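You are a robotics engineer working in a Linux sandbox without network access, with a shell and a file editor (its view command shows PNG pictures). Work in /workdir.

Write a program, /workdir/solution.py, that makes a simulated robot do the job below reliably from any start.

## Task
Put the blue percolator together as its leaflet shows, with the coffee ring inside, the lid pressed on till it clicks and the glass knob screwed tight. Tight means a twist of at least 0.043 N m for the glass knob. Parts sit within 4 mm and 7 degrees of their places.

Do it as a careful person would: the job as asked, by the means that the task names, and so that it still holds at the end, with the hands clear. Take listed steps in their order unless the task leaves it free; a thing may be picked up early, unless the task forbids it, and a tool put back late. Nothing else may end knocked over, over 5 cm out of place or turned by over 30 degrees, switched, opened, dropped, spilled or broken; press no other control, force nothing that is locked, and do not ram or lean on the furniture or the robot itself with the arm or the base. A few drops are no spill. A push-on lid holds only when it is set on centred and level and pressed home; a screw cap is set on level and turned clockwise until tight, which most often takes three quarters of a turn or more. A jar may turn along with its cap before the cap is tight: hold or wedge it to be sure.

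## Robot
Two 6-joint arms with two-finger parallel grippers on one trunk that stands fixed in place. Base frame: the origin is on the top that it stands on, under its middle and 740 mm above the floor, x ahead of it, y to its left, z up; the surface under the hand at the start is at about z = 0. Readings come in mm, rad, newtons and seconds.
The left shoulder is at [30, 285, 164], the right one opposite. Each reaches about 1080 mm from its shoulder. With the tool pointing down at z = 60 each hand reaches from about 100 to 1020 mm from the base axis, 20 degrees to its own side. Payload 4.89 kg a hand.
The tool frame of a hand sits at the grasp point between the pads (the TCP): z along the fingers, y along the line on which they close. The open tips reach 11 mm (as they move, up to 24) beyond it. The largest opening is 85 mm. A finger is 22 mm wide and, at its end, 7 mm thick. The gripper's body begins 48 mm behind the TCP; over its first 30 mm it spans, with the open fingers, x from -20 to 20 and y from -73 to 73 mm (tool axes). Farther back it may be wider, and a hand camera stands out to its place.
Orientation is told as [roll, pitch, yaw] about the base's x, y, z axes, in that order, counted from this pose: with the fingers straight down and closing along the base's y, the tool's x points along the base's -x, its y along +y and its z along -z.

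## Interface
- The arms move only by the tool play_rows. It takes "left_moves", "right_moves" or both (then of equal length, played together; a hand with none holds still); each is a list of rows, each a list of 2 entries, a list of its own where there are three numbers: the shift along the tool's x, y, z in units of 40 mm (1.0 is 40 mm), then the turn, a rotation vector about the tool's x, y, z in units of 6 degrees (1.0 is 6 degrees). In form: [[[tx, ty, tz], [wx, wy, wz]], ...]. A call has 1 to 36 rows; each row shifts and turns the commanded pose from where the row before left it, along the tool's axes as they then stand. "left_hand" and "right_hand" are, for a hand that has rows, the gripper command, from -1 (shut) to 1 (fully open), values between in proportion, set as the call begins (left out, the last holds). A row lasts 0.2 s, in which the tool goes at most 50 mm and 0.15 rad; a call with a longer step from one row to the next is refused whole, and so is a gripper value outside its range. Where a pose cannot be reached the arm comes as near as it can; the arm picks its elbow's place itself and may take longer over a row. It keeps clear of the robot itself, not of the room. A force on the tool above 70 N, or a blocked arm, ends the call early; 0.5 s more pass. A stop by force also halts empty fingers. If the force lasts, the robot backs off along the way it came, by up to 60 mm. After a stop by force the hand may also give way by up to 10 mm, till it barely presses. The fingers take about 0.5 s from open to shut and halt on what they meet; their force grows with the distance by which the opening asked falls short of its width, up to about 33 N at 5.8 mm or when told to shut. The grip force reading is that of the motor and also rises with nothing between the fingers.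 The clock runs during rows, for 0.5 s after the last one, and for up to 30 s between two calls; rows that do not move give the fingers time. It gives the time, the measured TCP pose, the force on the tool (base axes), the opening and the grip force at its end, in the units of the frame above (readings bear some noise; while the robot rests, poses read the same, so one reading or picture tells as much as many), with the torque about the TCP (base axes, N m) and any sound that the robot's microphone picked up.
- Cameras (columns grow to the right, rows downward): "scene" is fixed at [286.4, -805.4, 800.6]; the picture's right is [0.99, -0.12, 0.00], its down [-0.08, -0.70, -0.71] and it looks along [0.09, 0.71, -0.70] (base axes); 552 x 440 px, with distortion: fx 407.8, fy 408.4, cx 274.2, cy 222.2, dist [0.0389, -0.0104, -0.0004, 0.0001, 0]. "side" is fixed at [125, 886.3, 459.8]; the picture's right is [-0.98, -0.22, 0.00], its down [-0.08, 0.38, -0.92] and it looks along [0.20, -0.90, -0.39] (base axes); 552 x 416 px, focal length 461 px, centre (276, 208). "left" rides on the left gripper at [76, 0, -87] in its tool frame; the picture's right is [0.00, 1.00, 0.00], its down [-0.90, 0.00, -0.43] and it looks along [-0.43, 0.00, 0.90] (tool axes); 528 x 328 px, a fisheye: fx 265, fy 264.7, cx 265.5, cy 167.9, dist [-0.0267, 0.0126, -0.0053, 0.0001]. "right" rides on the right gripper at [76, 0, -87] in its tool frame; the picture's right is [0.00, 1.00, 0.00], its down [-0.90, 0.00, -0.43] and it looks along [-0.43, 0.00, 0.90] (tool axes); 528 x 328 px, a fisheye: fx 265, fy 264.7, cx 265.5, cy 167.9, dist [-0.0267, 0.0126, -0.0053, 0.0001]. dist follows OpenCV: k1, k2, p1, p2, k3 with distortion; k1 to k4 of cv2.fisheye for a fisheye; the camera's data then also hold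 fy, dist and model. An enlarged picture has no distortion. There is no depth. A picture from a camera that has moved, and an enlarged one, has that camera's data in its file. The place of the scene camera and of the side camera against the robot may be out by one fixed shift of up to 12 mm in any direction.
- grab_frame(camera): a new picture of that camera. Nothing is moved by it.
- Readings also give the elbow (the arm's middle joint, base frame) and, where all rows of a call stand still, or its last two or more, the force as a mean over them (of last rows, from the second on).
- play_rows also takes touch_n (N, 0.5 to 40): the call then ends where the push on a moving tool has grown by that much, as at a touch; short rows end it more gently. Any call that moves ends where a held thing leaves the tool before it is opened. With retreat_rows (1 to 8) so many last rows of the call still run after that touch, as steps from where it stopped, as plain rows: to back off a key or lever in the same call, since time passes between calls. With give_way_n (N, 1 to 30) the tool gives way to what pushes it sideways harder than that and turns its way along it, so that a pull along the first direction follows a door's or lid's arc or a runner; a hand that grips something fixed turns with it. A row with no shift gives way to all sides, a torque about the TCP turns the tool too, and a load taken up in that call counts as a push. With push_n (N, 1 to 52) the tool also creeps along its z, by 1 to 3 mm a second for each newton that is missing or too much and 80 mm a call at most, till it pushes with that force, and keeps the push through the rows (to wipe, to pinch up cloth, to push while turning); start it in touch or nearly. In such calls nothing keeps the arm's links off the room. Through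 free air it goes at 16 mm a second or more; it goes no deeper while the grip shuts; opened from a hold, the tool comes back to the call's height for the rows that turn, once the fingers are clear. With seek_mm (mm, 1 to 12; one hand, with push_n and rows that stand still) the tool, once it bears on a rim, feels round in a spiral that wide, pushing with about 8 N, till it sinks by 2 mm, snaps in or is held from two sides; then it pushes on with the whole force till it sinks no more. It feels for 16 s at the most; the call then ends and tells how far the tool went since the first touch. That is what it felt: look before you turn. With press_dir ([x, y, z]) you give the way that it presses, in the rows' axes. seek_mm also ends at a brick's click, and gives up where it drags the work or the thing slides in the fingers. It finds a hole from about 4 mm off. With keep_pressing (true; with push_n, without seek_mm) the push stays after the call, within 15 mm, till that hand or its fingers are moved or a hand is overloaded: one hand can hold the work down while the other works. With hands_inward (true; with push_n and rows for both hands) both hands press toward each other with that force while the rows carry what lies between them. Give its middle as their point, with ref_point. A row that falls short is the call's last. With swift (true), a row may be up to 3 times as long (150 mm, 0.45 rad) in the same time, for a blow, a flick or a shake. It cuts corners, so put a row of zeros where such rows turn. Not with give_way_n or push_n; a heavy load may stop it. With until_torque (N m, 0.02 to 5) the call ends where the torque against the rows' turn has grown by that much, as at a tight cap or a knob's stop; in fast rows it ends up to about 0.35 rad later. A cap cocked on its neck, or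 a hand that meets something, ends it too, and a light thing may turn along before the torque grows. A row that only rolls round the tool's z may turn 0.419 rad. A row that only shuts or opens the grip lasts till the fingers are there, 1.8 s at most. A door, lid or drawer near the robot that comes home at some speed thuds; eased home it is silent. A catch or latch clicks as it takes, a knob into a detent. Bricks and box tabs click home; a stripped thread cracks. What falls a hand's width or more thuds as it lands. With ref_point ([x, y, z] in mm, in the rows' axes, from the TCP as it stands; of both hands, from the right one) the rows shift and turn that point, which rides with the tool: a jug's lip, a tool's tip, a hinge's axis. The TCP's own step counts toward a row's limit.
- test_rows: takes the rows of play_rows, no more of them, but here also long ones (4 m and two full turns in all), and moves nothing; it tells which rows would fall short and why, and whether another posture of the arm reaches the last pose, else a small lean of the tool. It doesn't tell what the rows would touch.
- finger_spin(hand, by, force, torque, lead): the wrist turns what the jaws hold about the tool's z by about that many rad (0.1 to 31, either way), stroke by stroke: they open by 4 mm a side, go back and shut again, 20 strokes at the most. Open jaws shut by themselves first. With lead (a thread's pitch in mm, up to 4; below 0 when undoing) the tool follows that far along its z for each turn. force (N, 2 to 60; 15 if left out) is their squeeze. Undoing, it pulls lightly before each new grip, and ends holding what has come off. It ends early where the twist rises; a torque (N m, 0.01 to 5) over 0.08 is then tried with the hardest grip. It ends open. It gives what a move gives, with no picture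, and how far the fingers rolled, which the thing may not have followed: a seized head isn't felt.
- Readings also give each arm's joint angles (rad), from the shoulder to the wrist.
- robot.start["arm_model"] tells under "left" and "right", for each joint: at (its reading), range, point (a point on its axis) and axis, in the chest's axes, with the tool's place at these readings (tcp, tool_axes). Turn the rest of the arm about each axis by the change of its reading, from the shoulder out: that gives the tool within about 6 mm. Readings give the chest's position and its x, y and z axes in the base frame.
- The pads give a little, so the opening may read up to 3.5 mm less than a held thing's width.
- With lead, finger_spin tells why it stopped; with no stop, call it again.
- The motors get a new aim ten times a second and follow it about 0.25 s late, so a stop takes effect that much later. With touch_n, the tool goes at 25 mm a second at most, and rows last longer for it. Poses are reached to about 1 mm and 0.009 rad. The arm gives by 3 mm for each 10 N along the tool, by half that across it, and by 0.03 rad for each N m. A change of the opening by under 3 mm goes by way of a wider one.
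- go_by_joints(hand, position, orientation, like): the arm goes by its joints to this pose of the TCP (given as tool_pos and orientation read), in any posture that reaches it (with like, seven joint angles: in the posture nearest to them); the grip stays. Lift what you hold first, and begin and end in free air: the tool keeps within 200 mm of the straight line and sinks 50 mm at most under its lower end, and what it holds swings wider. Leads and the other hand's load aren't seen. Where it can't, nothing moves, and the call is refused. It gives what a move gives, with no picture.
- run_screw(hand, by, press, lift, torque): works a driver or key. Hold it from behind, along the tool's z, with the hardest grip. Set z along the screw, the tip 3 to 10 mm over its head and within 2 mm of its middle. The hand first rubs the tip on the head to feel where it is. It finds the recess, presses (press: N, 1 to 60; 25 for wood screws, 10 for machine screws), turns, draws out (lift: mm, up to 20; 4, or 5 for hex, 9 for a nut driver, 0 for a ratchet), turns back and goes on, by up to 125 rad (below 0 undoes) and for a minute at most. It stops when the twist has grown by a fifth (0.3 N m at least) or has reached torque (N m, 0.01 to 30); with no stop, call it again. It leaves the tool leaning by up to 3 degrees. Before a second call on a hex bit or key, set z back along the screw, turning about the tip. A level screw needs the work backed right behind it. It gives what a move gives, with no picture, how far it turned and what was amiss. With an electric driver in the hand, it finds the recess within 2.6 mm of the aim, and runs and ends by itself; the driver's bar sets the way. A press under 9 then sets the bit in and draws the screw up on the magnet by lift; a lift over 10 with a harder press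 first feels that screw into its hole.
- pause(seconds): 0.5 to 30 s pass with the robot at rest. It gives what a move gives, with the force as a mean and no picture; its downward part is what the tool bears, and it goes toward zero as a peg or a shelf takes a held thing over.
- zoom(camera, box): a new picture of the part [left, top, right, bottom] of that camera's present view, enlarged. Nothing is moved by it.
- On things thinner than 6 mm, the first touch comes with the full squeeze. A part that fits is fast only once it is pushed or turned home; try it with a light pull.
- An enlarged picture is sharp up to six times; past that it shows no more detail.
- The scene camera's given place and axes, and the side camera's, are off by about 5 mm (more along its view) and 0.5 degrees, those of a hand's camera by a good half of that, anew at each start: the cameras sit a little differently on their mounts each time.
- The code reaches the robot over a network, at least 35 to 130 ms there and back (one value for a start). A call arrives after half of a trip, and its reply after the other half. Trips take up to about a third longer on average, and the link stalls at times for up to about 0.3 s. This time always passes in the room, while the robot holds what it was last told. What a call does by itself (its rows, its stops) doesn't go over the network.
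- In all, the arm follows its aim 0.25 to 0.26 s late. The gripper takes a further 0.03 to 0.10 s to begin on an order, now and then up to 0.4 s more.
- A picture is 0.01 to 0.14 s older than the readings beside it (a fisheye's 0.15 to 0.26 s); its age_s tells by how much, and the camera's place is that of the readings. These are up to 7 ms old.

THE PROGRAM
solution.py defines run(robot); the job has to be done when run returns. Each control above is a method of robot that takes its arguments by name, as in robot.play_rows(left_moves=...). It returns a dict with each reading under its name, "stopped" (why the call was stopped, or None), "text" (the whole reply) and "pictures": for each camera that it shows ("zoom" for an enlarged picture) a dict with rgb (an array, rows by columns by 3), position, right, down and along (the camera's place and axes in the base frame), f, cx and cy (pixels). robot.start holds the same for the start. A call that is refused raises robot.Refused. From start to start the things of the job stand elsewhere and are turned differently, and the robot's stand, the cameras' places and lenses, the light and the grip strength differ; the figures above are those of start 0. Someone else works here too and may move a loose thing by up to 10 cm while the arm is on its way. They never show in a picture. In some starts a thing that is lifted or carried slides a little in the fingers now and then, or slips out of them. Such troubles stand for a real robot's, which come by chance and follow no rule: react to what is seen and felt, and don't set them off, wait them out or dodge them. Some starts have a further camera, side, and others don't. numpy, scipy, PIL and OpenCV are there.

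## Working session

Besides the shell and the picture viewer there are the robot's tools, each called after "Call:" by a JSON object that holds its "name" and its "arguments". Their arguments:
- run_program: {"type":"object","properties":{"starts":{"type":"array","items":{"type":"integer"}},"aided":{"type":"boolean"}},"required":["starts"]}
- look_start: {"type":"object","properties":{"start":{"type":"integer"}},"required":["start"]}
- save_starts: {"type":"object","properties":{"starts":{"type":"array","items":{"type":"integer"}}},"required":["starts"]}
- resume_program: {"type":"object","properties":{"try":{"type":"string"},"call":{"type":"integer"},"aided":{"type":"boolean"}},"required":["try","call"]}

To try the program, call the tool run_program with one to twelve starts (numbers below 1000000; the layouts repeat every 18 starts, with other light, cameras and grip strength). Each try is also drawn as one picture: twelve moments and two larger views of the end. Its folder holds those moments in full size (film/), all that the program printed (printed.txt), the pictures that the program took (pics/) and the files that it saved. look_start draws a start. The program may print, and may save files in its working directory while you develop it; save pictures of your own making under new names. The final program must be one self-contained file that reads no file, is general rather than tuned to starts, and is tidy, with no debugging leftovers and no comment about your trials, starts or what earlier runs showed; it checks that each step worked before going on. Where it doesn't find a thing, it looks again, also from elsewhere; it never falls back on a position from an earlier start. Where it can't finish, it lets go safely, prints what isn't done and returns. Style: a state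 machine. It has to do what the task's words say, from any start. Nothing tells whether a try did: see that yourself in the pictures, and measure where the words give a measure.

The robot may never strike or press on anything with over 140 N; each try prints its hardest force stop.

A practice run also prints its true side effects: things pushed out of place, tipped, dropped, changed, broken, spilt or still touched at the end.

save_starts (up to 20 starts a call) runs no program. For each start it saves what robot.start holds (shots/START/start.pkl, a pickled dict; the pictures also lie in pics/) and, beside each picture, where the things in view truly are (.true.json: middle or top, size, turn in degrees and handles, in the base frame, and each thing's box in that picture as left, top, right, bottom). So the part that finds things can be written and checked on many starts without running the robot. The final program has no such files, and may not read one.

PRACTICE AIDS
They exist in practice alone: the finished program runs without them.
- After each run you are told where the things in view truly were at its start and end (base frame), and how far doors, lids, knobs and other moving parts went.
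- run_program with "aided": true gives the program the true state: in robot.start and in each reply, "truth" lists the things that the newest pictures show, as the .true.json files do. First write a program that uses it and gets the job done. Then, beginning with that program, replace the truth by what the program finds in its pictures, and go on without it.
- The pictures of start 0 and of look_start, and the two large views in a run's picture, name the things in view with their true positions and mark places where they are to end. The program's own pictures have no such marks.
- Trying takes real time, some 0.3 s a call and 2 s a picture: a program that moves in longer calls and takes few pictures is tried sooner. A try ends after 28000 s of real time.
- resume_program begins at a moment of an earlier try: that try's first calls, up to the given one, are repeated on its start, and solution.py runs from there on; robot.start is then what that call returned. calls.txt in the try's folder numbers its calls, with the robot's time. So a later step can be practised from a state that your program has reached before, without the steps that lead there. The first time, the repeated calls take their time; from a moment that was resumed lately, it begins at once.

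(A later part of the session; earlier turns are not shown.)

Call:
{"name": "run_program", "arguments": {"starts": [38,44,39,42,45,46,49,50,51,52,53], "aided": true}}

```text
start 38: the program ran to its end; ended at 328 s after 170 calls; force stops 0; side effects: none; picture: runs/026_start38/film.png
truly, at the start (base frame, mm): enamel percolator pot middle [271.0, -50.0, 73.0], turned 162.0 degrees; pump stem middle [247.0, 361.0, 80.0], turned -48.0 degrees; basket spring middle [201.0, 181.0, 8.0], turned -125.0 degrees; coffee basket middle [387.0, 326.0, 23.0], turned 77.0 degrees; coffee filter ring middle [382.0, 151.0, 13.0], turned 12.0 degrees; spreader plate middle [228.0, -311.0, 9.0], turned 111.0 degrees; percolator lid middle [324.0, -491.0, 18.0], turned 167.0 degrees; glass knob middle [431.0, -86.0, 18.0], turned -20.0 degrees; percolator leaflet middle [630.0, 30.0, 133.0], turned -94.0 degrees
truly, at the end (base frame, mm): enamel percolator pot middle [271.0, -50.0, 73.0], turned 162.0 degrees; pump stem middle [284.0, -55.0, 87.0], turned -112.0 degrees; basket spring middle [201.0, 181.0, 8.0], turned -125.0 degrees; coffee basket middle [387.0, 326.0, 23.0], turned 77.0 degrees; coffee filter ring middle [382.0, 151.0, 13.0], turned 12.0 degrees; spreader plate middle [228.0, -311.0, 9.0], turned 111.0 degrees; percolator lid middle [324.0, -491.0, 18.0], turned 167.0 degrees; glass knob middle [431.0, -86.0, 18.0], turned -20.0 degrees; short log middle [308.0, -850.0, 10.0], turned -91.0 degrees; short log middle [252.0, -850.0, 10.0], turned -89.0 degrees; short log middle [196.0, -850.0, 10.0], turned -92.0 degrees
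#61 pump stem, insert: it stopped 21 mm from its seat
#71 pump stem, insert: it slipped out of the fingers
#80 pump stem, verify: it doesn't show in its seat
#167 Not done: pump stem, spring, basket, coffee ring, spreader plate, lid, glass knob. The pump stem: it isn't to be found where a hand can take it.
sounds thud calls 170 pics 52 real 587

start 44: the program ran to its end; ended at 517 s after 310 calls; force stops 0; side effects: none; picture: runs/026_start44/film.png
truly, at the start (base frame, mm): enamel percolator pot middle [262.0, 26.0, 73.0], turned -85.0 degrees; pump stem middle [95.0, 177.0, 80.0], turned 66.0 degrees; basket spring middle [424.0, 221.0, 8.0], turned -157.0 degrees; coffee basket middle [410.0, 124.0, 23.0], turned 90.0 degrees; coffee filter ring middle [266.0, 299.0, 13.0], turned 114.0 degrees; spreader plate middle [263.0, -297.0, 9.0], turned 114.0 degrees; percolator lid middle [425.0, -341.0, 18.0], turned -51.0 degrees; glass knob middle [335.0, -475.0, 18.0], turned -164.0 degrees; percolator leaflet middle [648.0, -10.0, 133.0], turned -90.0 degrees
truly, at the end (base frame, mm): enamel percolator pot middle [262.0, 27.0, 73.0], turned -89.0 degrees; pump stem middle [261.0, 43.0, 84.0], turned 59.0 degrees; basket spring middle [261.0, 43.0, 77.0], turned -170.0 degrees; coffee basket middle [262.0, 42.0, 107.0], turned 68.0 degrees; coffee filter ring middle [261.0, 42.0, 101.0], turned 48.0 degrees; spreader plate middle [262.0, 43.0, 139.0], turned 169.0 degrees; percolator lid middle [262.0, 42.0, 155.0], turned 2.0 degrees; glass knob middle [262.0, 42.0, 184.0], turned -75.0 degrees; red knob middle [270.0, 760.0, 14.0], turned -155.0 degrees; red knob middle [355.0, 760.0, 14.0], turned -40.0 degrees;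 burner cap middle [440.0, 760.0, 8.0], turned -90.0 degrees; small grate middle [270.0, 890.0, 21.0], turned -92.0 degrees; small grate middle [440.0, 890.0, 21.0], turned -88.0 degrees
sounds snap calls 310 pics 66 real 969

start 39: the program ran to its end; ended at 541 s after 326 calls; force stops 0; side effects: none; picture: runs/026_start39/film.png
truly, at the start (base frame, mm): enamel percolator pot middle [257.0, -40.0, 73.0], turned -88.0 degrees; pump stem middle [474.0, 356.0, 80.0], turned -22.0 degrees; basket spring middle [244.0, 89.0, 8.0], turned -62.0 degrees; coffee basket middle [422.0, 170.0, 23.0], turned -31.0 degrees; coffee filter ring middle [72.0, 216.0, 13.0], turned 100.0 degrees; spreader plate middle [410.0, -277.0, 9.0], turned -107.0 degrees; percolator lid middle [194.0, -249.0, 18.0], turned -90.0 degrees; glass knob middle [360.0, -134.0, 18.0], turned -79.0 degrees; percolator leaflet middle [640.0, -18.0, 133.0], turned -89.0 degrees
truly, at the end (base frame, mm): enamel percolator pot middle [254.0, -38.0, 73.0], turned -88.0 degrees; pump stem middle [255.0, -26.0, 84.0], turned -83.0 degrees; basket spring middle [255.0, -26.0, 77.0], turned -60.0 degrees; coffee basket middle [255.0, -25.0, 107.0], turned -67.0 degrees; coffee filter ring middle [255.0, -25.0, 101.0], turned 121.0 degrees; spreader plate middle [255.0, -26.0, 139.0], turned -68.0 degrees; percolator lid middle [254.0, -24.0, 155.0], turned -60.0 degrees; glass knob middle [254.0, -24.0, 184.0], turned -68.0 degrees; red knob middle [270.0, 760.0, 14.0], turned -155.0 degrees; red knob middle [355.0, 760.0, 14.0], turned -40.0 degrees; burner cap middle [440.0, 760.0, 8.0], turned -90.0 degrees; small grate middle [270.0, 890.0, 21.0], turned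 -92.0 degrees
#164 coffee ring, grasp: the fingers didn't get round it
sounds snap calls 326 pics 68 real 1023

start 42: the program ran to its end; ended at 233 s after 121 calls; force stops 0; side effects: none; picture: runs/026_start42/film.png
truly, at the start (base frame, mm): enamel percolator pot middle [200.0, -130.0, 73.0], turned 6.0 degrees; pump stem middle [323.0, 170.0, 80.0], turned -87.0 degrees; basket spring middle [195.0, 199.0, 8.0], turned 25.0 degrees; coffee basket middle [450.0, 130.0, 23.0], turned -162.0 degrees; coffee filter ring middle [356.0, 279.0, 13.0], turned -170.0 degrees; spreader plate middle [179.0, 98.0, 9.0], turned 65.0 degrees; percolator lid middle [455.0, -248.0, 18.0], turned -53.0 degrees; glass knob middle [325.0, 38.0, 18.0], turned -65.0 degrees; percolator leaflet middle [649.0, 75.0, 133.0], turned -90.0 degrees
truly, at the end (base frame, mm): enamel percolator pot middle [200.0, -130.0, 73.0], turned 6.0 degrees; pump stem middle [323.0, 170.0, 80.0], turned -87.0 degrees; basket spring middle [195.0, 199.0, 8.0], turned 25.0 degrees; coffee basket middle [450.0, 130.0, 23.0], turned -162.0 degrees; coffee filter ring middle [356.0, 279.0, 13.0], turned -170.0 degrees; spreader plate middle [179.0, 98.0, 9.0], turned 65.0 degrees; percolator lid middle [455.0, -248.0, 18.0], turned -53.0 degrees; glass knob middle [325.0, 38.0, 18.0], turned -65.0 degrees; short log middle [308.0, -750.0, 10.0], turned -91.0 degrees; short log middle [252.0, -750.0, 10.0], turned -89.0 degrees; short log middle [196.0, -750.0, 10.0], turned -92.0 degrees; short log middle [140.0, -750.0, 10.0], turned -88.0 degrees; long log middle [308.0, -900.0, 10.0], turned -91.0 degrees
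#38 pump stem, calibrate: too few views of the rim
#81 pump stem, calibrate: too few views of the rim
#118 pump stem, calibrate: too few views of the rim
#119 Not done: pump stem, spring, basket, coffee ring, spreader plate, lid, glass knob. The pump stem: it isn't to be found where a hand can take it.
sounds  calls 121 pics 29 real 414

start 45: the program ran to its end; ended at 516 s after 313 calls; force stops 0; side effects: none; picture: runs/026_start45/film.png
truly, at the start (base frame, mm): enamel percolator pot middle [253.0, -135.0, 73.0], turned 170.0 degrees; pump stem middle [269.0, 63.0, 80.0], turned 34.0 degrees; basket spring middle [188.0, 276.0, 8.0], turned 97.0 degrees; coffee basket middle [420.0, 53.0, 23.0], turned -90.0 degrees; coffee filter ring middle [346.0, 221.0, 13.0], turned -165.0 degrees; spreader plate middle [32.0, -169.0, 9.0], turned 68.0 degrees; percolator lid middle [331.0, -297.0, 18.0], turned -166.0 degrees; glass knob middle [194.0, -428.0, 18.0], turned 7.0 degrees; percolator leaflet middle [584.0, -97.0, 133.0], turned -92.0 degrees
truly, at the end (base frame, mm): enamel percolator pot middle [258.0, -137.0, 73.0], turned 165.0 degrees; pump stem middle [272.0, -140.0, 84.0], turned 14.0 degrees; coffee basket middle [272.0, -141.0, 107.0], turned -133.0 degrees; coffee filter ring middle [273.0, -142.0, 101.0], turned 161.0 degrees; spreader plate middle [272.0, -141.0, 139.0], turned 33.0 degrees; percolator lid middle [271.0, -140.0, 155.0], turned -141.0 degrees; glass knob middle [271.0, -140.0, 184.0], turned 48.0 degrees; red knob middle [305.0, 710.0, 14.0], turned -40.0 degrees; percolator leaflet middle [584.0, -97.0, 133.0], turned -92.0 degrees; red knob middle [220.0, 710.0, 14.0], turned -155.0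 degrees; burner cap middle [390.0, 710.0, 8.0], turned -90.0 degrees; small grate middle [390.0, 840.0, 21.0], turned -88.0 degrees; small grate middle [220.0, 840.0, 21.0], turned -92.0 degrees
#126 coffee ring, approach: it isn't where it was
sounds snap calls 313 pics 72 real 948

start 46: the program ran to its end; ended at 504 s after 316 calls; force stops 0; side effects: none; picture: runs/026_start46/film.png
truly, at the start (base frame, mm): enamel percolator pot middle [369.0, 135.0, 73.0], turned -77.0 degrees; pump stem middle [371.0, -115.0, 80.0], turned -110.0 degrees; basket spring middle [322.0, -33.0, 8.0], turned -169.0 degrees; coffee basket middle [153.0, 207.0, 23.0], turned -55.0 degrees; coffee filter ring middle [313.0, 298.0, 13.0], turned 99.0 degrees; spreader plate middle [220.0, -431.0, 9.0], turned 7.0 degrees; percolator lid middle [480.0, -256.0, 18.0], turned 93.0 degrees; glass knob middle [262.0, -130.0, 18.0], turned 86.0 degrees; percolator leaflet middle [605.0, 50.0, 133.0], turned -99.0 degrees
truly, at the end (base frame, mm): enamel percolator pot middle [368.0, 134.0, 73.0], turned -81.0 degrees; pump stem middle [367.0, 148.0, 84.0], turned -84.0 degrees; basket spring middle [367.0, 148.0, 77.0], turned -165.0 degrees; coffee basket middle [367.0, 148.0, 107.0], turned -60.0 degrees; coffee filter ring middle [368.0, 148.0, 101.0], turned 68.0 degrees; spreader plate middle [366.0, 148.0, 139.0], turned -13.0 degrees; percolator lid middle [366.0, 148.0, 155.0], turned 134.0 degrees; glass knob middle [366.0, 148.0, 184.0], turned 98.0 degrees; percolator leaflet middle [605.0, 50.0, 133.0], turned -99.0 degrees; red knob middle [270.0, 760.0, 14.0], turned -155.0 degrees; red knob middle [355.0, 760.0, 14.0], turned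 -40.0 degrees; burner cap middle [440.0, 760.0, 8.0], turned -90.0 degrees; small grate middle [270.0, 890.0, 21.0], turned -92.0 degrees
#81 spring, grasp: the fingers didn't get round it
sounds snap calls 316 pics 67 real 903

start 49: the program ran to its end; ended at 499 s after 308 calls; force stops 0; side effects: none; picture: runs/026_start49/film.png
truly, at the start (base frame, mm): enamel percolator pot middle [420.0, 25.0, 73.0], turned -92.0 degrees; pump stem middle [121.0, -3.0, 80.0], turned 112.0 degrees; basket spring middle [116.0, 160.0, 8.0], turned -39.0 degrees; coffee basket middle [364.0, 232.0, 23.0], turned 43.0 degrees; coffee filter ring middle [251.0, 372.0, 13.0], turned 132.0 degrees; spreader plate middle [258.0, -11.0, 9.0], turned 74.0 degrees; percolator lid middle [398.0, -273.0, 18.0], turned -116.0 degrees; glass knob middle [198.0, -191.0, 18.0], turned 167.0 degrees; percolator leaflet middle [599.0, 25.0, 133.0], turned -90.0 degrees
truly, at the end (base frame, mm): enamel percolator pot middle [419.0, 25.0, 73.0], turned -95.0 degrees; pump stem middle [419.0, 40.0, 84.0], turned 138.0 degrees; coffee basket middle [418.0, 40.0, 107.0], turned 25.0 degrees; coffee filter ring middle [418.0, 40.0, 101.0], turned 37.0 degrees; spreader plate middle [418.0, 40.0, 139.0], turned 80.0 degrees; percolator lid middle [420.0, 40.0, 155.0], turned -89.0 degrees; glass knob middle [420.0, 40.0, 184.0], turned 179.0 degrees; percolator leaflet middle [599.0, 25.0, 133.0], turned -90.0 degrees; red knob middle [305.0, 810.0, 14.0], turned -40.0 degrees; red knob middle [220.0, 810.0, 14.0], turned -155.0 degrees; burner cap middle [390.0, 810.0, 8.0], turned -90.0 degrees
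sounds snap calls 308 pics 67 real 970

start 50: the program ran to its end; ended at 501 s after 309 calls; force stops 0; side effects: none; picture: runs/026_start50/film.png
truly, at the start (base frame, mm): enamel percolator pot middle [155.0, -7.0, 73.0], turned -67.0 degrees; pump stem middle [416.0, 167.0, 80.0], turned -172.0 degrees; basket spring middle [250.0, 199.0, 8.0], turned 163.0 degrees; coffee basket middle [94.0, 204.0, 23.0], turned 112.0 degrees; coffee filter ring middle [508.0, 337.0, 13.0], turned -36.0 degrees; spreader plate middle [424.0, -72.0, 9.0], turned -118.0 degrees; percolator lid middle [298.0, -235.0, 18.0], turned -171.0 degrees; glass knob middle [173.0, -236.0, 18.0], turned 153.0 degrees; percolator leaflet middle [653.0, -85.0, 133.0], turned -90.0 degrees
truly, at the end (base frame, mm): enamel percolator pot middle [156.0, -6.0, 73.0], turned -71.0 degrees; pump stem middle [152.0, 8.0, 84.0], turned 140.0 degrees; basket spring middle [152.0, 8.0, 77.0], turned 128.0 degrees; coffee basket middle [153.0, 8.0, 107.0], turned 94.0 degrees; coffee filter ring middle [152.0, 8.0, 101.0], turned -87.0 degrees; spreader plate middle [153.0, 7.0, 139.0], turned -133.0 degrees; percolator lid middle [152.0, 7.0, 155.0], turned -130.0 degrees; glass knob middle [152.0, 7.0, 184.0], turned -180.0 degrees; red knob middle [270.0, 710.0, 14.0], turned -155.0 degrees; red knob middle [355.0, 710.0, 14.0], turned -40.0 degrees; small grate middle [270.0, 840.0, 21.0], turned -92.0 degrees; burner cap middle [440.0, 710.0, 8.0], turned -90.0 degrees; small grate middle [440.0, 840.0, 21.0], turned -88.0 degrees
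#120 coffee ring, approach: it isn't where it was
sounds snap calls 309 pics 68 real 967

start 51: the program ran to its end; ended at 445 s after 300 calls; force stops 0; side effects: none; picture: runs/026_start51/film.png
truly, at the start (base frame, mm): enamel percolator pot middle [313.0, -24.0, 73.0], turned -58.0 degrees; pump stem middle [135.0, 133.0, 80.0], turned 0.0 degrees; basket spring middle [283.0, 339.0, 8.0], turned -62.0 degrees; coffee basket middle [264.0, 241.0, 23.0], turned 41.0 degrees; coffee filter ring middle [390.0, 288.0, 13.0], turned -54.0 degrees; spreader plate middle [115.0, -127.0, 9.0], turned 27.0 degrees; percolator lid middle [206.0, -369.0, 18.0], turned -178.0 degrees; glass knob middle [313.0, -287.0, 18.0], turned 27.0 degrees; percolator leaflet middle [577.0, 49.0, 133.0], turned -90.0 degrees
truly, at the end (base frame, mm): enamel percolator pot middle [314.0, -24.0, 73.0], turned -57.0 degrees; pump stem middle [306.0, -12.0, 84.0], turned 1.0 degrees; coffee basket middle [307.0, -12.0, 107.0], turned 11.0 degrees; coffee filter ring middle [307.0, -13.0, 101.0], turned -96.0 degrees; spreader plate middle [307.0, -12.0, 139.0], turned 13.0 degrees; percolator lid middle [206.0, -369.0, 18.0], turned -178.0 degrees; glass knob middle [313.0, -287.0, 18.0], turned 27.0 degrees; red knob middle [305.0, 810.0, 14.0], turned -40.0 degrees; red knob middle [220.0, 810.0, 14.0], turned -155.0 degrees; burner cap middle [390.0, 810.0, 8.0], turned -90.0 degrees
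#299 Not done: lid, glass knob. The lid: it isn't to be found where a hand can take it.
sounds  calls 300 pics 71 real 765

start 52: the program ran to its end; ended at 496 s after 295 calls; force stops 0; side effects: none; picture: runs/026_start52/film.png
truly, at the start (base frame, mm): enamel percolator pot middle [168.0, 20.0, 73.0], turned 179.0 degrees; pump stem middle [432.0, -15.0, 80.0], turned 17.0 degrees; basket spring middle [256.0, 343.0, 8.0], turned -116.0 degrees; coffee basket middle [468.0, 266.0, 23.0], turned 71.0 degrees; coffee filter ring middle [321.0, -29.0, 13.0], turned -17.0 degrees; spreader plate middle [261.0, -447.0, 9.0], turned 101.0 degrees; percolator lid middle [404.0, -210.0, 18.0], turned -96.0 degrees; glass knob middle [196.0, -214.0, 18.0], turned 165.0 degrees; percolator leaflet middle [599.0, -25.0, 133.0], turned -90.0 degrees
truly, at the end (base frame, mm): enamel percolator pot middle [168.0, 24.0, 73.0], turned 172.0 degrees; pump stem middle [182.0, 23.0, 84.0], turned -5.0 degrees; basket spring middle [182.0, 23.0, 77.0], turned 163.0 degrees; coffee basket middle [181.0, 23.0, 107.0], turned 17.0 degrees; coffee filter ring middle [180.0, 23.0, 101.0], turned -69.0 degrees; spreader plate middle [181.0, 23.0, 139.0], turned -175.0 degrees; percolator lid middle [181.0, 23.0, 155.0], turned -58.0 degrees; glass knob middle [181.0, 23.0, 184.0], turned -172.0 degrees; red knob middle [305.0, 760.0, 14.0], turned -40.0 degrees; red knob middle [220.0, 760.0, 14.0], turned -155.0 degrees; burner cap middle [390.0, 760.0, 8.0], turned -90.0 degrees; small grate middle [390.0, 890.0, 21.0], turned -88.0 degrees; small grate middle [220.0, 890.0, 21.0], turned -92.0 degrees
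sounds snap calls 295 pics 66 real 958

start 53: the program ran to its end; ended at 524 s after 322 calls; force stops 0; side effects: none; picture: runs/026_start53/film.png
truly, at the start (base frame, mm): enamel percolator pot middle [281.0, 29.0, 73.0], turned 84.0 degrees; pump stem middle [122.0, 61.0, 80.0], turned -63.0 degrees; basket spring middle [248.0, 207.0, 8.0], turned -19.0 degrees; coffee basket middle [229.0, 365.0, 23.0], turned -71.0 degrees; coffee filter ring middle [342.0, 186.0, 13.0], turned 88.0 degrees; spreader plate middle [159.0, -265.0, 9.0], turned 65.0 degrees; percolator lid middle [326.0, -240.0, 18.0], turned 67.0 degrees; glass knob middle [157.0, -58.0, 18.0], turned -152.0 degrees; percolator leaflet middle [579.0, 88.0, 133.0], turned -92.0 degrees
truly, at the end (base frame, mm): enamel percolator pot middle [283.0, 30.0, 73.0], turned 82.0 degrees; pump stem middle [282.0, 17.0, 84.0], turned -52.0 degrees; basket spring middle [283.0, 18.0, 77.0], turned -42.0 degrees; coffee basket middle [282.0, 18.0, 107.0], turned -132.0 degrees; coffee filter ring middle [281.0, 17.0, 101.0], turned 39.0 degrees; spreader plate middle [282.0, 17.0, 139.0], turned 93.0 degrees; percolator lid middle [281.0, 16.0, 155.0], turned 108.0 degrees; glass knob middle [281.0, 16.0, 184.0], turned -154.0 degrees; percolator leaflet middle [579.0, 88.0, 133.0], turned -92.0 degrees; red knob middle [305.0, 810.0, 14.0], turned -40.0 degrees; red knob middle [220.0, 810.0, 14.0], turned -155.0 degrees; burner cap middle [390.0, 810.0, 8.0], turned -90.0 degrees
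#102 basket, approach: the arm fell short
#199 spreader plate, align: the pot isn't where it was
sounds snap calls 322 pics 69 real 1018
```

```bash
cd /workdir; sed -n '/grasp pump/,/#9[0-9] /p' runs/026_start38/log.txt | cut -c1-175 | head -40; echo ==42; sed -n '1,45p' runs/026_start42/log.txt | cut -c1-230
```

```text
#49 t=85 grasp pump stem
   #50 p=[246.8, 359.3, 148.0] F=[-0.4, 0.3, -0.4] Tz=-0.01 w=32.1 None 
#52 t=91 carry pump stem
   #55 fit pot q=0.80 moved=[0.4, -0.1, 0.0] tilt=0.0 err=[1.5, 0.0, 0.0] true tilt 0
#55 t=97 align pump stem
   #57 fit pump stem in hand q=0.37 moved=[-1.4, -0.4, -9.1] tilt=0.2 err=[-1.8, 0.3, 20.7] true tilt 0
   #58 fit pot q=0.70 moved=[0.2, -0.3, 0.0] tilt=0.0 err=[1.6, -0.3, 0.0] true tilt 0
#60 t=102 insert pump stem
   #61 p=[285.2, -54.3, 182.2] F=[-1.1, -0.6, 1.6] Tz=0.02 w=7.7 row 27 (left hand): TOUCH as was asked; the comman 
!! pump stem, insert: it stopped 21 mm from its seat
#61 t=109 recover pump stem
#62 t=112 carry pump stem
   #65 fit pot q=0.80 moved=[0.0, -0.3, 0.0] tilt=0.0 err=[1.5, -0.3, 0.0] true tilt 0
#65 t=114 align pump stem
   #67 fit pump stem in hand q=0.75 moved=[1.5, -0.6, -17.8] tilt=1.0 err=[-0.1, -0.8, 3.4] true tilt 0
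   #68 fit pot q=0.68 moved=[0.2, -0.2, 0.0] tilt=0.0 err=[1.7, -0.5, 0.0] true tilt 0
#70 t=120 insert pump stem
   #71 p=[285.3, -54.3, 301.3] F=[-0.1, 0.3, 0.1] Tz=0.02 w=0.2 row 7 (left hand): the held thing left the tool; t thud
!! pump stem, insert: it slipped out of the fingers
#71 t=122 recover pump stem
#72 t=124 verify pump stem
   #74 fit pump stem q=0.28 NO moved=[-0.9, -1.4, 0.0] tilt=0.0 err=[0.4, -0.9, 1.0] true tilt 5
   #77 fit pump stem q=0.34 NO moved=[4.6, 3.9, 0.0] tilt=0.0 err=[6.0, 4.4, 1.0] true tilt 5
   #80 fit pump stem q=0.35 NO moved=[4.6, 3.8, 0.0] tilt=0.0 err=[6.0, 4.3, 1.0] true tilt 5
!! pump stem, verify: it doesn't show in its seat
#80 t=133 recover pump stem
#81 t=135 survey pump stem
    pot [284. -54.] [0.26] true [284. -54.   0.] tilt 0 (162, 162.0)
    pump stem [596.  40.] [0.14, 0.12, 0.11] true [284. -55.   3.] tilt 5 
    spring [200. 180.] [0.43, 0.27, 0.22] true [201. 181.   0.] tilt 0 
    basket [388. 324.] [0.39, 0.19, 0.14] true [387. 326.   0.] tilt 0 
    coffee ring [382. 152.] [0.4, 0.14, 0.13] true [382. 151.   0.] tilt 0 
    spreader plate [ 226. -314.] [0.27, 0.18, 0.13] true [ 228. -311.    0.] tilt 0 
    lid [ 322. -492.] [0.56] true [ 324. -491.    0.] tilt 0 
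    glass knob [430. -86.] [0.54, 0.09, 0.09] true [431. -86.   0.] tilt 0 
    cpu 18
#101 t=163 choose pump stem
    left lean 0 roll 0.4
#105 t=193 find pump stem
   #106 fit pump stem q=0.07 NO moved=[-3.0, -2.4, 0.0] tilt=0.0 err=[309.0, 92.6, -3.0] true tilt 5
==42
#0 t=0 survey pump stem
    pot [ 186. -134.] [0.44] true [ 187. -131.    0.] tilt 0 (6, 6.0)
    pump stem [324. 168.] [0.29, 0.15, 0.13] true [323. 170.   0.] tilt 0 
    spring [192. 200.] [0.31, 0.2, 0.2] true [195. 199.   0.] tilt 0 
    basket [450. 128.] [0.36, 0.29, 0.19] true [450. 130.   0.] tilt 0 
    coffee ring [350. 278.] [0.44, 0.15, 0.11] true [356. 279.   0.] tilt 0 
    spreader plate [180.  98.] [0.41, 0.21, 0.14] true [179.  98.   0.] tilt 0 
    lid [ 454. -254.] [0.5, 0.09, 0.08] true [ 455. -248.    0.] tilt 0 
    glass knob [322.  36.] [0.53, 0.12, 0.09] true [325.  38.   0.] tilt 0 
    cpu 19
#22 t=25 choose pump stem
#24 t=50 calibrate pump stem
   test_rows: left hand would fall short: row 10 (row 10: the arm would meet the other arm; short by 34.0 mm and 0.192 rad; no clear p
   test_rows: left hand would fall short: row 10 (row 10: the arm would meet the other arm; short by 34.0 mm and 0.192 rad; no clear p
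   test_rows: left hand would fall short: row 10 (row 10: the arm would meet the other arm; short by 7.0 mm and 0.035 rad; no clear po
   #30 fit pot q=0.41 moved=[-1.3, 5.0, 0.0] tilt=0.0 err=[-1.9, 2.4, 0.0] true tilt 0
   test_rows: left hand would fall short: row 4, 5, 6, 7, 8 (row 4: the arm would meet the other arm; short by 15.0 mm and 0.105 rad; 
   test_rows: left hand would fall short: row 3, 4, 5, 6, 7, 8 (row 3: the arm would meet the other arm; short by 6.0 mm and 0.192 rad
   #35 fit pot q=0.38 moved=[-1.2, -6.2, 0.0] tilt=0.0 err=[-3.1, -3.7, 0.0] true tilt 0
   #38 fit pot q=0.46 moved=[3.0, -3.7, 0.0] tilt=0.0 err=[-0.1, -7.4, 0.0] true tilt 0
!! pump stem, calibrate: too few views of the rim
#38 t=65 recover pump stem
#39 t=67 survey pump stem
    pot [ 186. -134.] [0.51] true [ 187. -131.    0.] tilt 0 (6, 6.0)
    pump stem [324. 168.] [0.42, 0.13, 0.12] true [323. 170.   0.] tilt 0 
    spring [188. 192.] [0.42, 0.26, 0.23] true [195. 199.   0.] tilt 0 
    basket [454. 128.] [0.34, 0.29, 0.13] true [450. 130.   0.] tilt 0 
    coffee ring [352. 274.] [0.42, 0.16, 0.12] true [356. 279.   0.] tilt 0 
    spreader plate [180.  96.] [0.4, 0.17, 0.11] true [179.  98.   0.] tilt 0 
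    lid [ 452. -254.] [0.54, 0.09] true [ 455. -248.    0.] tilt 0 
    glass knob [322.  34.] [0.57, 0.13, 0.11] true [325.  38.   0.] tilt 0 
    cpu 24
#65 t=104 choose pump stem
#67 t=132 calibrate pump stem
   test_rows: left hand would fall short: row 10 (row 10: the arm would meet the other arm; short by 34.0 mm and 0.122 rad; no clear p
   test_rows: left hand would fall short: row 10 (row 10: the arm would meet the other arm; short by 34.0 mm and 0.122 rad; no clear p
   test_rows: left hand would fall short: row 9 (row 9: the arm would meet the other arm; short by 6.0 mm and 0.017 rad; no clear post
   #73 fit pot q=0.42 moved=[-1.4, 4.9, 0.0] tilt=0.0 err=[-2.0, 2.3, 0.0] true tilt 0
   test_rows: left hand would fall short: row 4, 5, 6, 7, 8 (row 4: the arm would meet the other arm; short by 15.0 mm and 0.105 rad; 
   test_rows: left hand would fall short: row 3, 4, 5, 6, 7, 8 (row 3: the arm would meet the other arm; short by 6.0 mm and 0.157 rad
   #78 fit pot q=0.37 moved=[-1.5, -6.1, 0.0] tilt=0.0 err=[-3.5, -3.8, 0.0] true tilt 0
   #81 fit pot q=0.49 moved=[3.3, -3.9, 0.0] tilt=0.0 err=[-0.2, -7.7, 0.0] true tilt 0
!! pump stem, calibrate: too few views of the rim
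#81 t=152 recover pump stem
#82 t=154 survey pump stem
```

```bash
cd /workdir; echo ==51; sed -n '1,10p' runs/026_start51/log.txt | cut -c1-200; sed -n '/choose lid/,$p' runs/026_start51/log.txt | cut -c1-230 | head -50; for s in 39 46 53; do echo == $s; grep -B7 -A12 '!!' runs/026_start$s/log.txt | cut -c1-200; done
```

```text
==51
#0 t=0 survey pump stem
    pot [302. -12.] [0.34] true [306. -13.   0.] tilt 0 (-57, -58.0)
    pump stem [132. 134.] [0.34, 0.15, 0.11] true [135. 133.   0.] tilt 0 
    spring [280. 346.] [0.25, 0.22, 0.22] true [283. 339.   0.] tilt 0 
    basket [260. 244.] [0.36, 0.25, 0.12] true [264. 241.   0.] tilt 0 
    coffee ring [384. 294.] [0.43, 0.12, 0.11] true [390. 288.   0.] tilt 0 
    spreader plate [ 110. -126.] [0.32, 0.18, 0.13] true [ 115. -127.    0.] tilt 0 
    lid [ 202. -368.] [0.5] true [ 206. -369.    0.] tilt 0 
    glass knob [ 312. -284.] [0.42, 0.15, 0.11] true [ 313. -287.    0.] tilt 0 
    cpu 19
#203 t=314 choose lid
   test_rows: right hand would fall short: row 8, 9 (row 8: the arm would meet the robot's body; short by 5.0 mm and 0.0 rad; another 
   test_rows: right hand would fall short: row 9 (row 9: the arm would meet the robot's body; short by 83.0 mm and 0.0 rad; another po
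   test_rows: right hand would fall short: row 9 (row 9: the arm would meet the robot's body; short by 82.0 mm and 0.0 rad; another po
   test_rows: right hand would fall short: row 10, 11 (row 10: the arm would meet the robot's body; short by 8.0 mm and 0.0 rad; anoth
   test_rows: right hand would fall short: row 11, 12 (row 11: the arm would meet the robot's body; short by 9.0 mm and 0.0 rad; anoth
   test_rows: right hand would fall short: row 9, 10 (row 9: the arm would meet the robot's body; short by 7.0 mm and 0.0 rad; another
#209 t=314 look_elsewhere lid
#209 t=314 survey lid
    lid [ 202. -370.] [0.49] true [ 206. -369.    0.] tilt 0 
    glass knob [ 312. -286.] [0.42, 0.13, 0.1] true [ 313. -287.    0.] tilt 0 
#231 t=350 choose lid
   test_rows: right hand would fall short: row 7, 8 (row 7: the arm would meet the robot's body; short by 13.0 mm and 0.0 rad; another
   test_rows: right hand would fall short: row 7, 8 (row 7: the arm would meet the robot's body; short by 7.0 mm and 0.0 rad; no clear
   test_rows: right hand would fall short: row 7, 8 (row 7: the arm would meet the robot's body; short by 8.0 mm and 0.0 rad; another 
   test_rows: right hand would fall short: row 8, 9 (row 8: the arm would meet the robot's body; short by 8.0 mm and 0.0 rad; another 
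   test_rows: right hand would fall short: row 9, 10 (row 9: the arm would meet the robot's body; short by 9.0 mm and 0.0 rad; another
   test_rows: right hand would fall short: row 10, 11 (row 10: the arm would meet the robot's body; short by 37.0 mm and 0.0 rad; anot
#237 t=350 look_elsewhere lid
#237 t=350 survey lid
    lid [ 204. -372.] [0.56, 0.09] true [ 206. -369.    0.] tilt 0 
    glass knob [ 312. -290.] [0.53, 0.1, 0.09] true [ 313. -287.    0.] tilt 0 
    cpu 8
#265 t=396 choose lid
   test_rows: right hand would fall short: row 10, 11 (row 10: the arm would meet the robot's body; short by 8.0 mm and 0.0 rad; anoth
   test_rows: right hand would fall short: row 8 (row 8: the arm would meet the robot's body; short by 88.0 mm and 0.0 rad; another po
   test_rows: right hand would fall short: row 9, 10 (row 9: the arm would meet the robot's body; short by 4.0 mm and 0.0 rad; another
   test_rows: right hand would fall short: row 8, 9 (row 8: the arm would meet the robot's body; short by 4.0 mm and 0.0 rad; another 
   test_rows: right hand would fall short: row 9, 10 (row 9: the arm would meet the robot's body; short by 5.0 mm and 0.0 rad; another
   test_rows: right hand would fall short: row 12 (row 12: the arm would meet the robot's body; short by 83.0 mm and 0.0 rad; another 
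#271 t=396 look_elsewhere lid
#271 t=396 survey lid
    lid [ 202. -372.] [0.49] true [ 206. -369.    0.] tilt 0 
    glass knob [ 312. -288.] [0.45, 0.1, 0.09] true [ 313. -287.    0.] tilt 0 
#293 t=436 choose lid
   test_rows: right hand would fall short: row 7, 8 (row 7: the arm would meet the robot's body; short by 15.0 mm and 0.0 rad; another
   test_rows: right hand would fall short: row 9 (row 9: the arm would meet the robot's body; short by 88.0 mm and 0.0 rad; no clear p
   test_rows: right hand would fall short: row 7, 8 (row 7: the arm would meet the robot's body; short by 11.0 mm and 0.0 rad; another
   test_rows: right hand would fall short: row 8, 9 (row 8: the arm would meet the robot's body; short by 11.0 mm and 0.0 rad; another
   test_rows: right hand would fall short: row 9, 10 (row 9: the arm would meet the robot's body; short by 12.0 mm and 0.0 rad; anothe
   test_rows: right hand would fall short: row 10, 11 (row 10: the arm would meet the robot's body; short by 39.0 mm and 0.0 rad; anot
#299 t=436 look_elsewhere lid
#299 t=436 survey lid
    lid None [] true [ 206. -369.    0.] tilt 0 
    glass knob [ 312. -288.] [0.45, 0.1, 0.09] true [ 313. -287.    0.] tilt 0 
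#299 t=436 give_up lid
!! Not done: lid, glass knob. The lid: it isn't to be found where a hand can take it.
#299 t=436 finish lid
== 39
    left lean 10 roll -0.2
#156 t=264 find coffee ring
   #157 fit coffee ring q=0.68 moved=[0.5, 2.9, 0.0] tilt=0.0 err=[0.5, -1.1, 0.0] true tilt 0
#157 t=264 approach coffee ring
   #159 fit coffee ring q=0.60 moved=[0.3, 0.3, 0.0] tilt=0.0 err=[0.8, -0.8, 0.0] true tilt 0
#163 t=271 grasp coffee ring
   #164 p=[74.5, 214.5, 52.5] F=[0.3, 0.0, -0.7] Tz=0.01 w=85.2 None 
!! coffee ring, grasp: the fingers didn't get round it
#164 t=272 recover coffee ring
#166 t=277 choose coffee ring
    left lean 10 roll -0.6
#168 t=281 find coffee ring
   #169 fit coffee ring q=0.60 moved=[-0.5, -0.3, 0.0] tilt=0.0 err=[0.4, -1.1, 0.0] true tilt 0
#169 t=281 approach coffee ring
   #171 fit coffee ring q=0.54 moved=[0.2, -0.1, 0.0] tilt=0.0 err=[0.5, -1.2, 0.0] true tilt 0
#176 t=288 grasp coffee ring
   #177 p=[72.5, 214.0, 26.4] F=[-0.1, -0.1, 0.0] Tz=0.01 w=85.2 None 
#179 t=293 carry coffee ring
   #182 fit pot q=0.78 moved=[0.1, 0.6, 0.0] tilt=0.0 err=[0.6, 1.0, 0.0] true tilt 0
   #182 fit basket q=0.70 moved=[-0.2, -0.1, 0.0] tilt=0.0 err=[0.3, -0.3, 0.0] true tilt 0
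== 46
    left lean 0 roll 0.0
#74 t=119 find spring
   #75 fit spring q=0.61 moved=[3.1, -3.5, 0.0] tilt=0.0 err=[-0.9, -0.5, 0.0] true tilt 0
#75 t=119 approach spring
   #77 fit spring q=0.57 moved=[0.3, 0.6, 0.0] tilt=0.0 err=[-0.6, 0.1, 0.0] true tilt 0
#80 t=126 grasp spring
   #81 p=[318.7, -34.1, 23.3] F=[-0.1, -0.3, 0.2] Tz=-0.01 w=39.5 None 
!! spring, grasp: the fingers didn't get round it
#81 t=128 recover spring
#83 t=134 choose spring
    left lean 0 roll -0.3
#85 t=136 find spring
   #86 fit spring q=0.63 moved=[-0.1, -0.4, 0.0] tilt=0.0 err=[-0.7, -0.4, 0.0] true tilt 0
#86 t=136 approach spring
   #88 fit spring q=0.56 moved=[0.6, -0.3, 0.0] tilt=0.0 err=[-0.1, -0.6, 0.0] true tilt 0
#91 t=143 grasp spring
   #92 p=[321.2, -33.6, 26.8] F=[-0.2, 0.0, 0.1] Tz=0.02 w=39.9 None 
#94 t=148 carry spring
   #97 fit pot q=0.79 moved=[0.0, 0.0, 0.0] tilt=0.0 err=[-1.0, -0.9, 0.0] true tilt 0
   #97 fit pump stem q=0.75 moved=[0.2, -0.2, 0.0] tilt=0.0 err=[-1.1, -1.0, 0.0] true tilt 0
== 53
   #98 fit spring q=0.72 moved=[0.4, -1.1, 0.0] tilt=0.0 err=[0.3, -0.8, 0.0] true tilt 0
#98 t=157 advance spring
#98 t=157 choose basket
    left lean 10 roll -0.8
#100 t=162 find basket
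   #101 fit basket q=0.76 moved=[0.9, 4.5, 0.0] tilt=0.0 err=[-0.1, -0.5, 0.0] true tilt 0
#101 t=162 approach basket
!! basket, approach: the arm fell short
#102 t=165 recover basket
#104 t=169 choose basket
   test_rows: left hand would fall short: row 6, 7 (row 6: the arm would meet the robot's body; short by 10.0 mm and 0.0 rad; no clear
    left lean -10 roll 2.3
#107 t=176 find basket
   #108 fit basket q=0.81 moved=[0.5, -0.2, 0.0] tilt=0.0 err=[0.5, -0.6, 0.0] true tilt 0
#108 t=176 approach basket
   #110 fit basket q=0.71 moved=[-0.5, 0.1, 0.0] tilt=0.0 err=[-0.1, -0.5, 0.0] true tilt 0
#112 t=182 grasp basket
   #113 p=[231.6, 361.7, 52.2] F=[-0.1, 0.2, -0.3] Tz=0.02 w=34.2 None 
#115 t=187 carry basket
   #118 fit pot q=0.71 moved=[0.2, -0.3, 0.0] tilt=0.0 err=[0.5, -1.4, 0.0] true tilt 0
--
   #191 p=[164.0, -261.1, 30.7] F=[0.3, 0.1, 0.1] Tz=-0.02 w=45.2 None 
#193 t=306 carry spreader plate
   #196 fit pot q=0.75 moved=[-0.2, -1.5, 0.0] tilt=0.0 err=[0.4, -0.5, 0.0] true tilt 0
   #196 fit basket q=0.87 moved=[0.3, 0.6, 0.0] tilt=0.0 err=[0.1, 0.3, 0.0] true tilt 0
#196 t=312 align spreader plate
   #198 fit spreader plate in hand q=0.72 moved=[-0.3, -0.4, 0.4] tilt=0.4 err=[0.3, 0.3, 0.8] true tilt 0
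   #199 fit pot q=0.00 NO moved=[0.1, 0.5, 0.0] tilt=0.0 err=[0.4, -0.0, 0.0] true tilt 0
!! spreader plate, align: the pot isn't where it was
#199 t=315 recover spreader plate
#200 t=317 carry spreader plate
   #203 fit pot q=0.75 moved=[0.0, 0.0, 0.0] tilt=0.0 err=[0.4, -0.5, 0.0] true tilt 0
   #203 fit basket q=0.87 moved=[-0.1, -0.1, 0.0] tilt=0.0 err=[0.0, 0.2, 0.0] true tilt 0
#203 t=320 align spreader plate
   #205 fit spreader plate in hand q=0.75 moved=[0.2, 0.0, -0.1] tilt=0.4 err=[0.0, -0.2, 0.9] true tilt 0
   #206 fit pot q=0.83 moved=[0.3, 0.2, 0.0] tilt=0.0 err=[0.6, -0.3, 0.0] true tilt 0
#208 t=326 insert spreader plate
   #209 p=[286.3, 22.5, 174.6] F=[0.3, -0.1, -0.3] Tz=0.02 w=20.5 None 
   #210 p=[284.3, 21.3, 160.4] F=[0.1, 0.7, -0.1] Tz=-0.01 w=20.5 row 12 (right hand): TOUCH as was asked; the comma 
#212 t=335 verify spreader plate
   #214 fit spreader plate q=0.84 moved=[0.1, -0.2, 0.0] tilt=0.0 err=[0.1, -0.0, 0.0] true tilt 0
```

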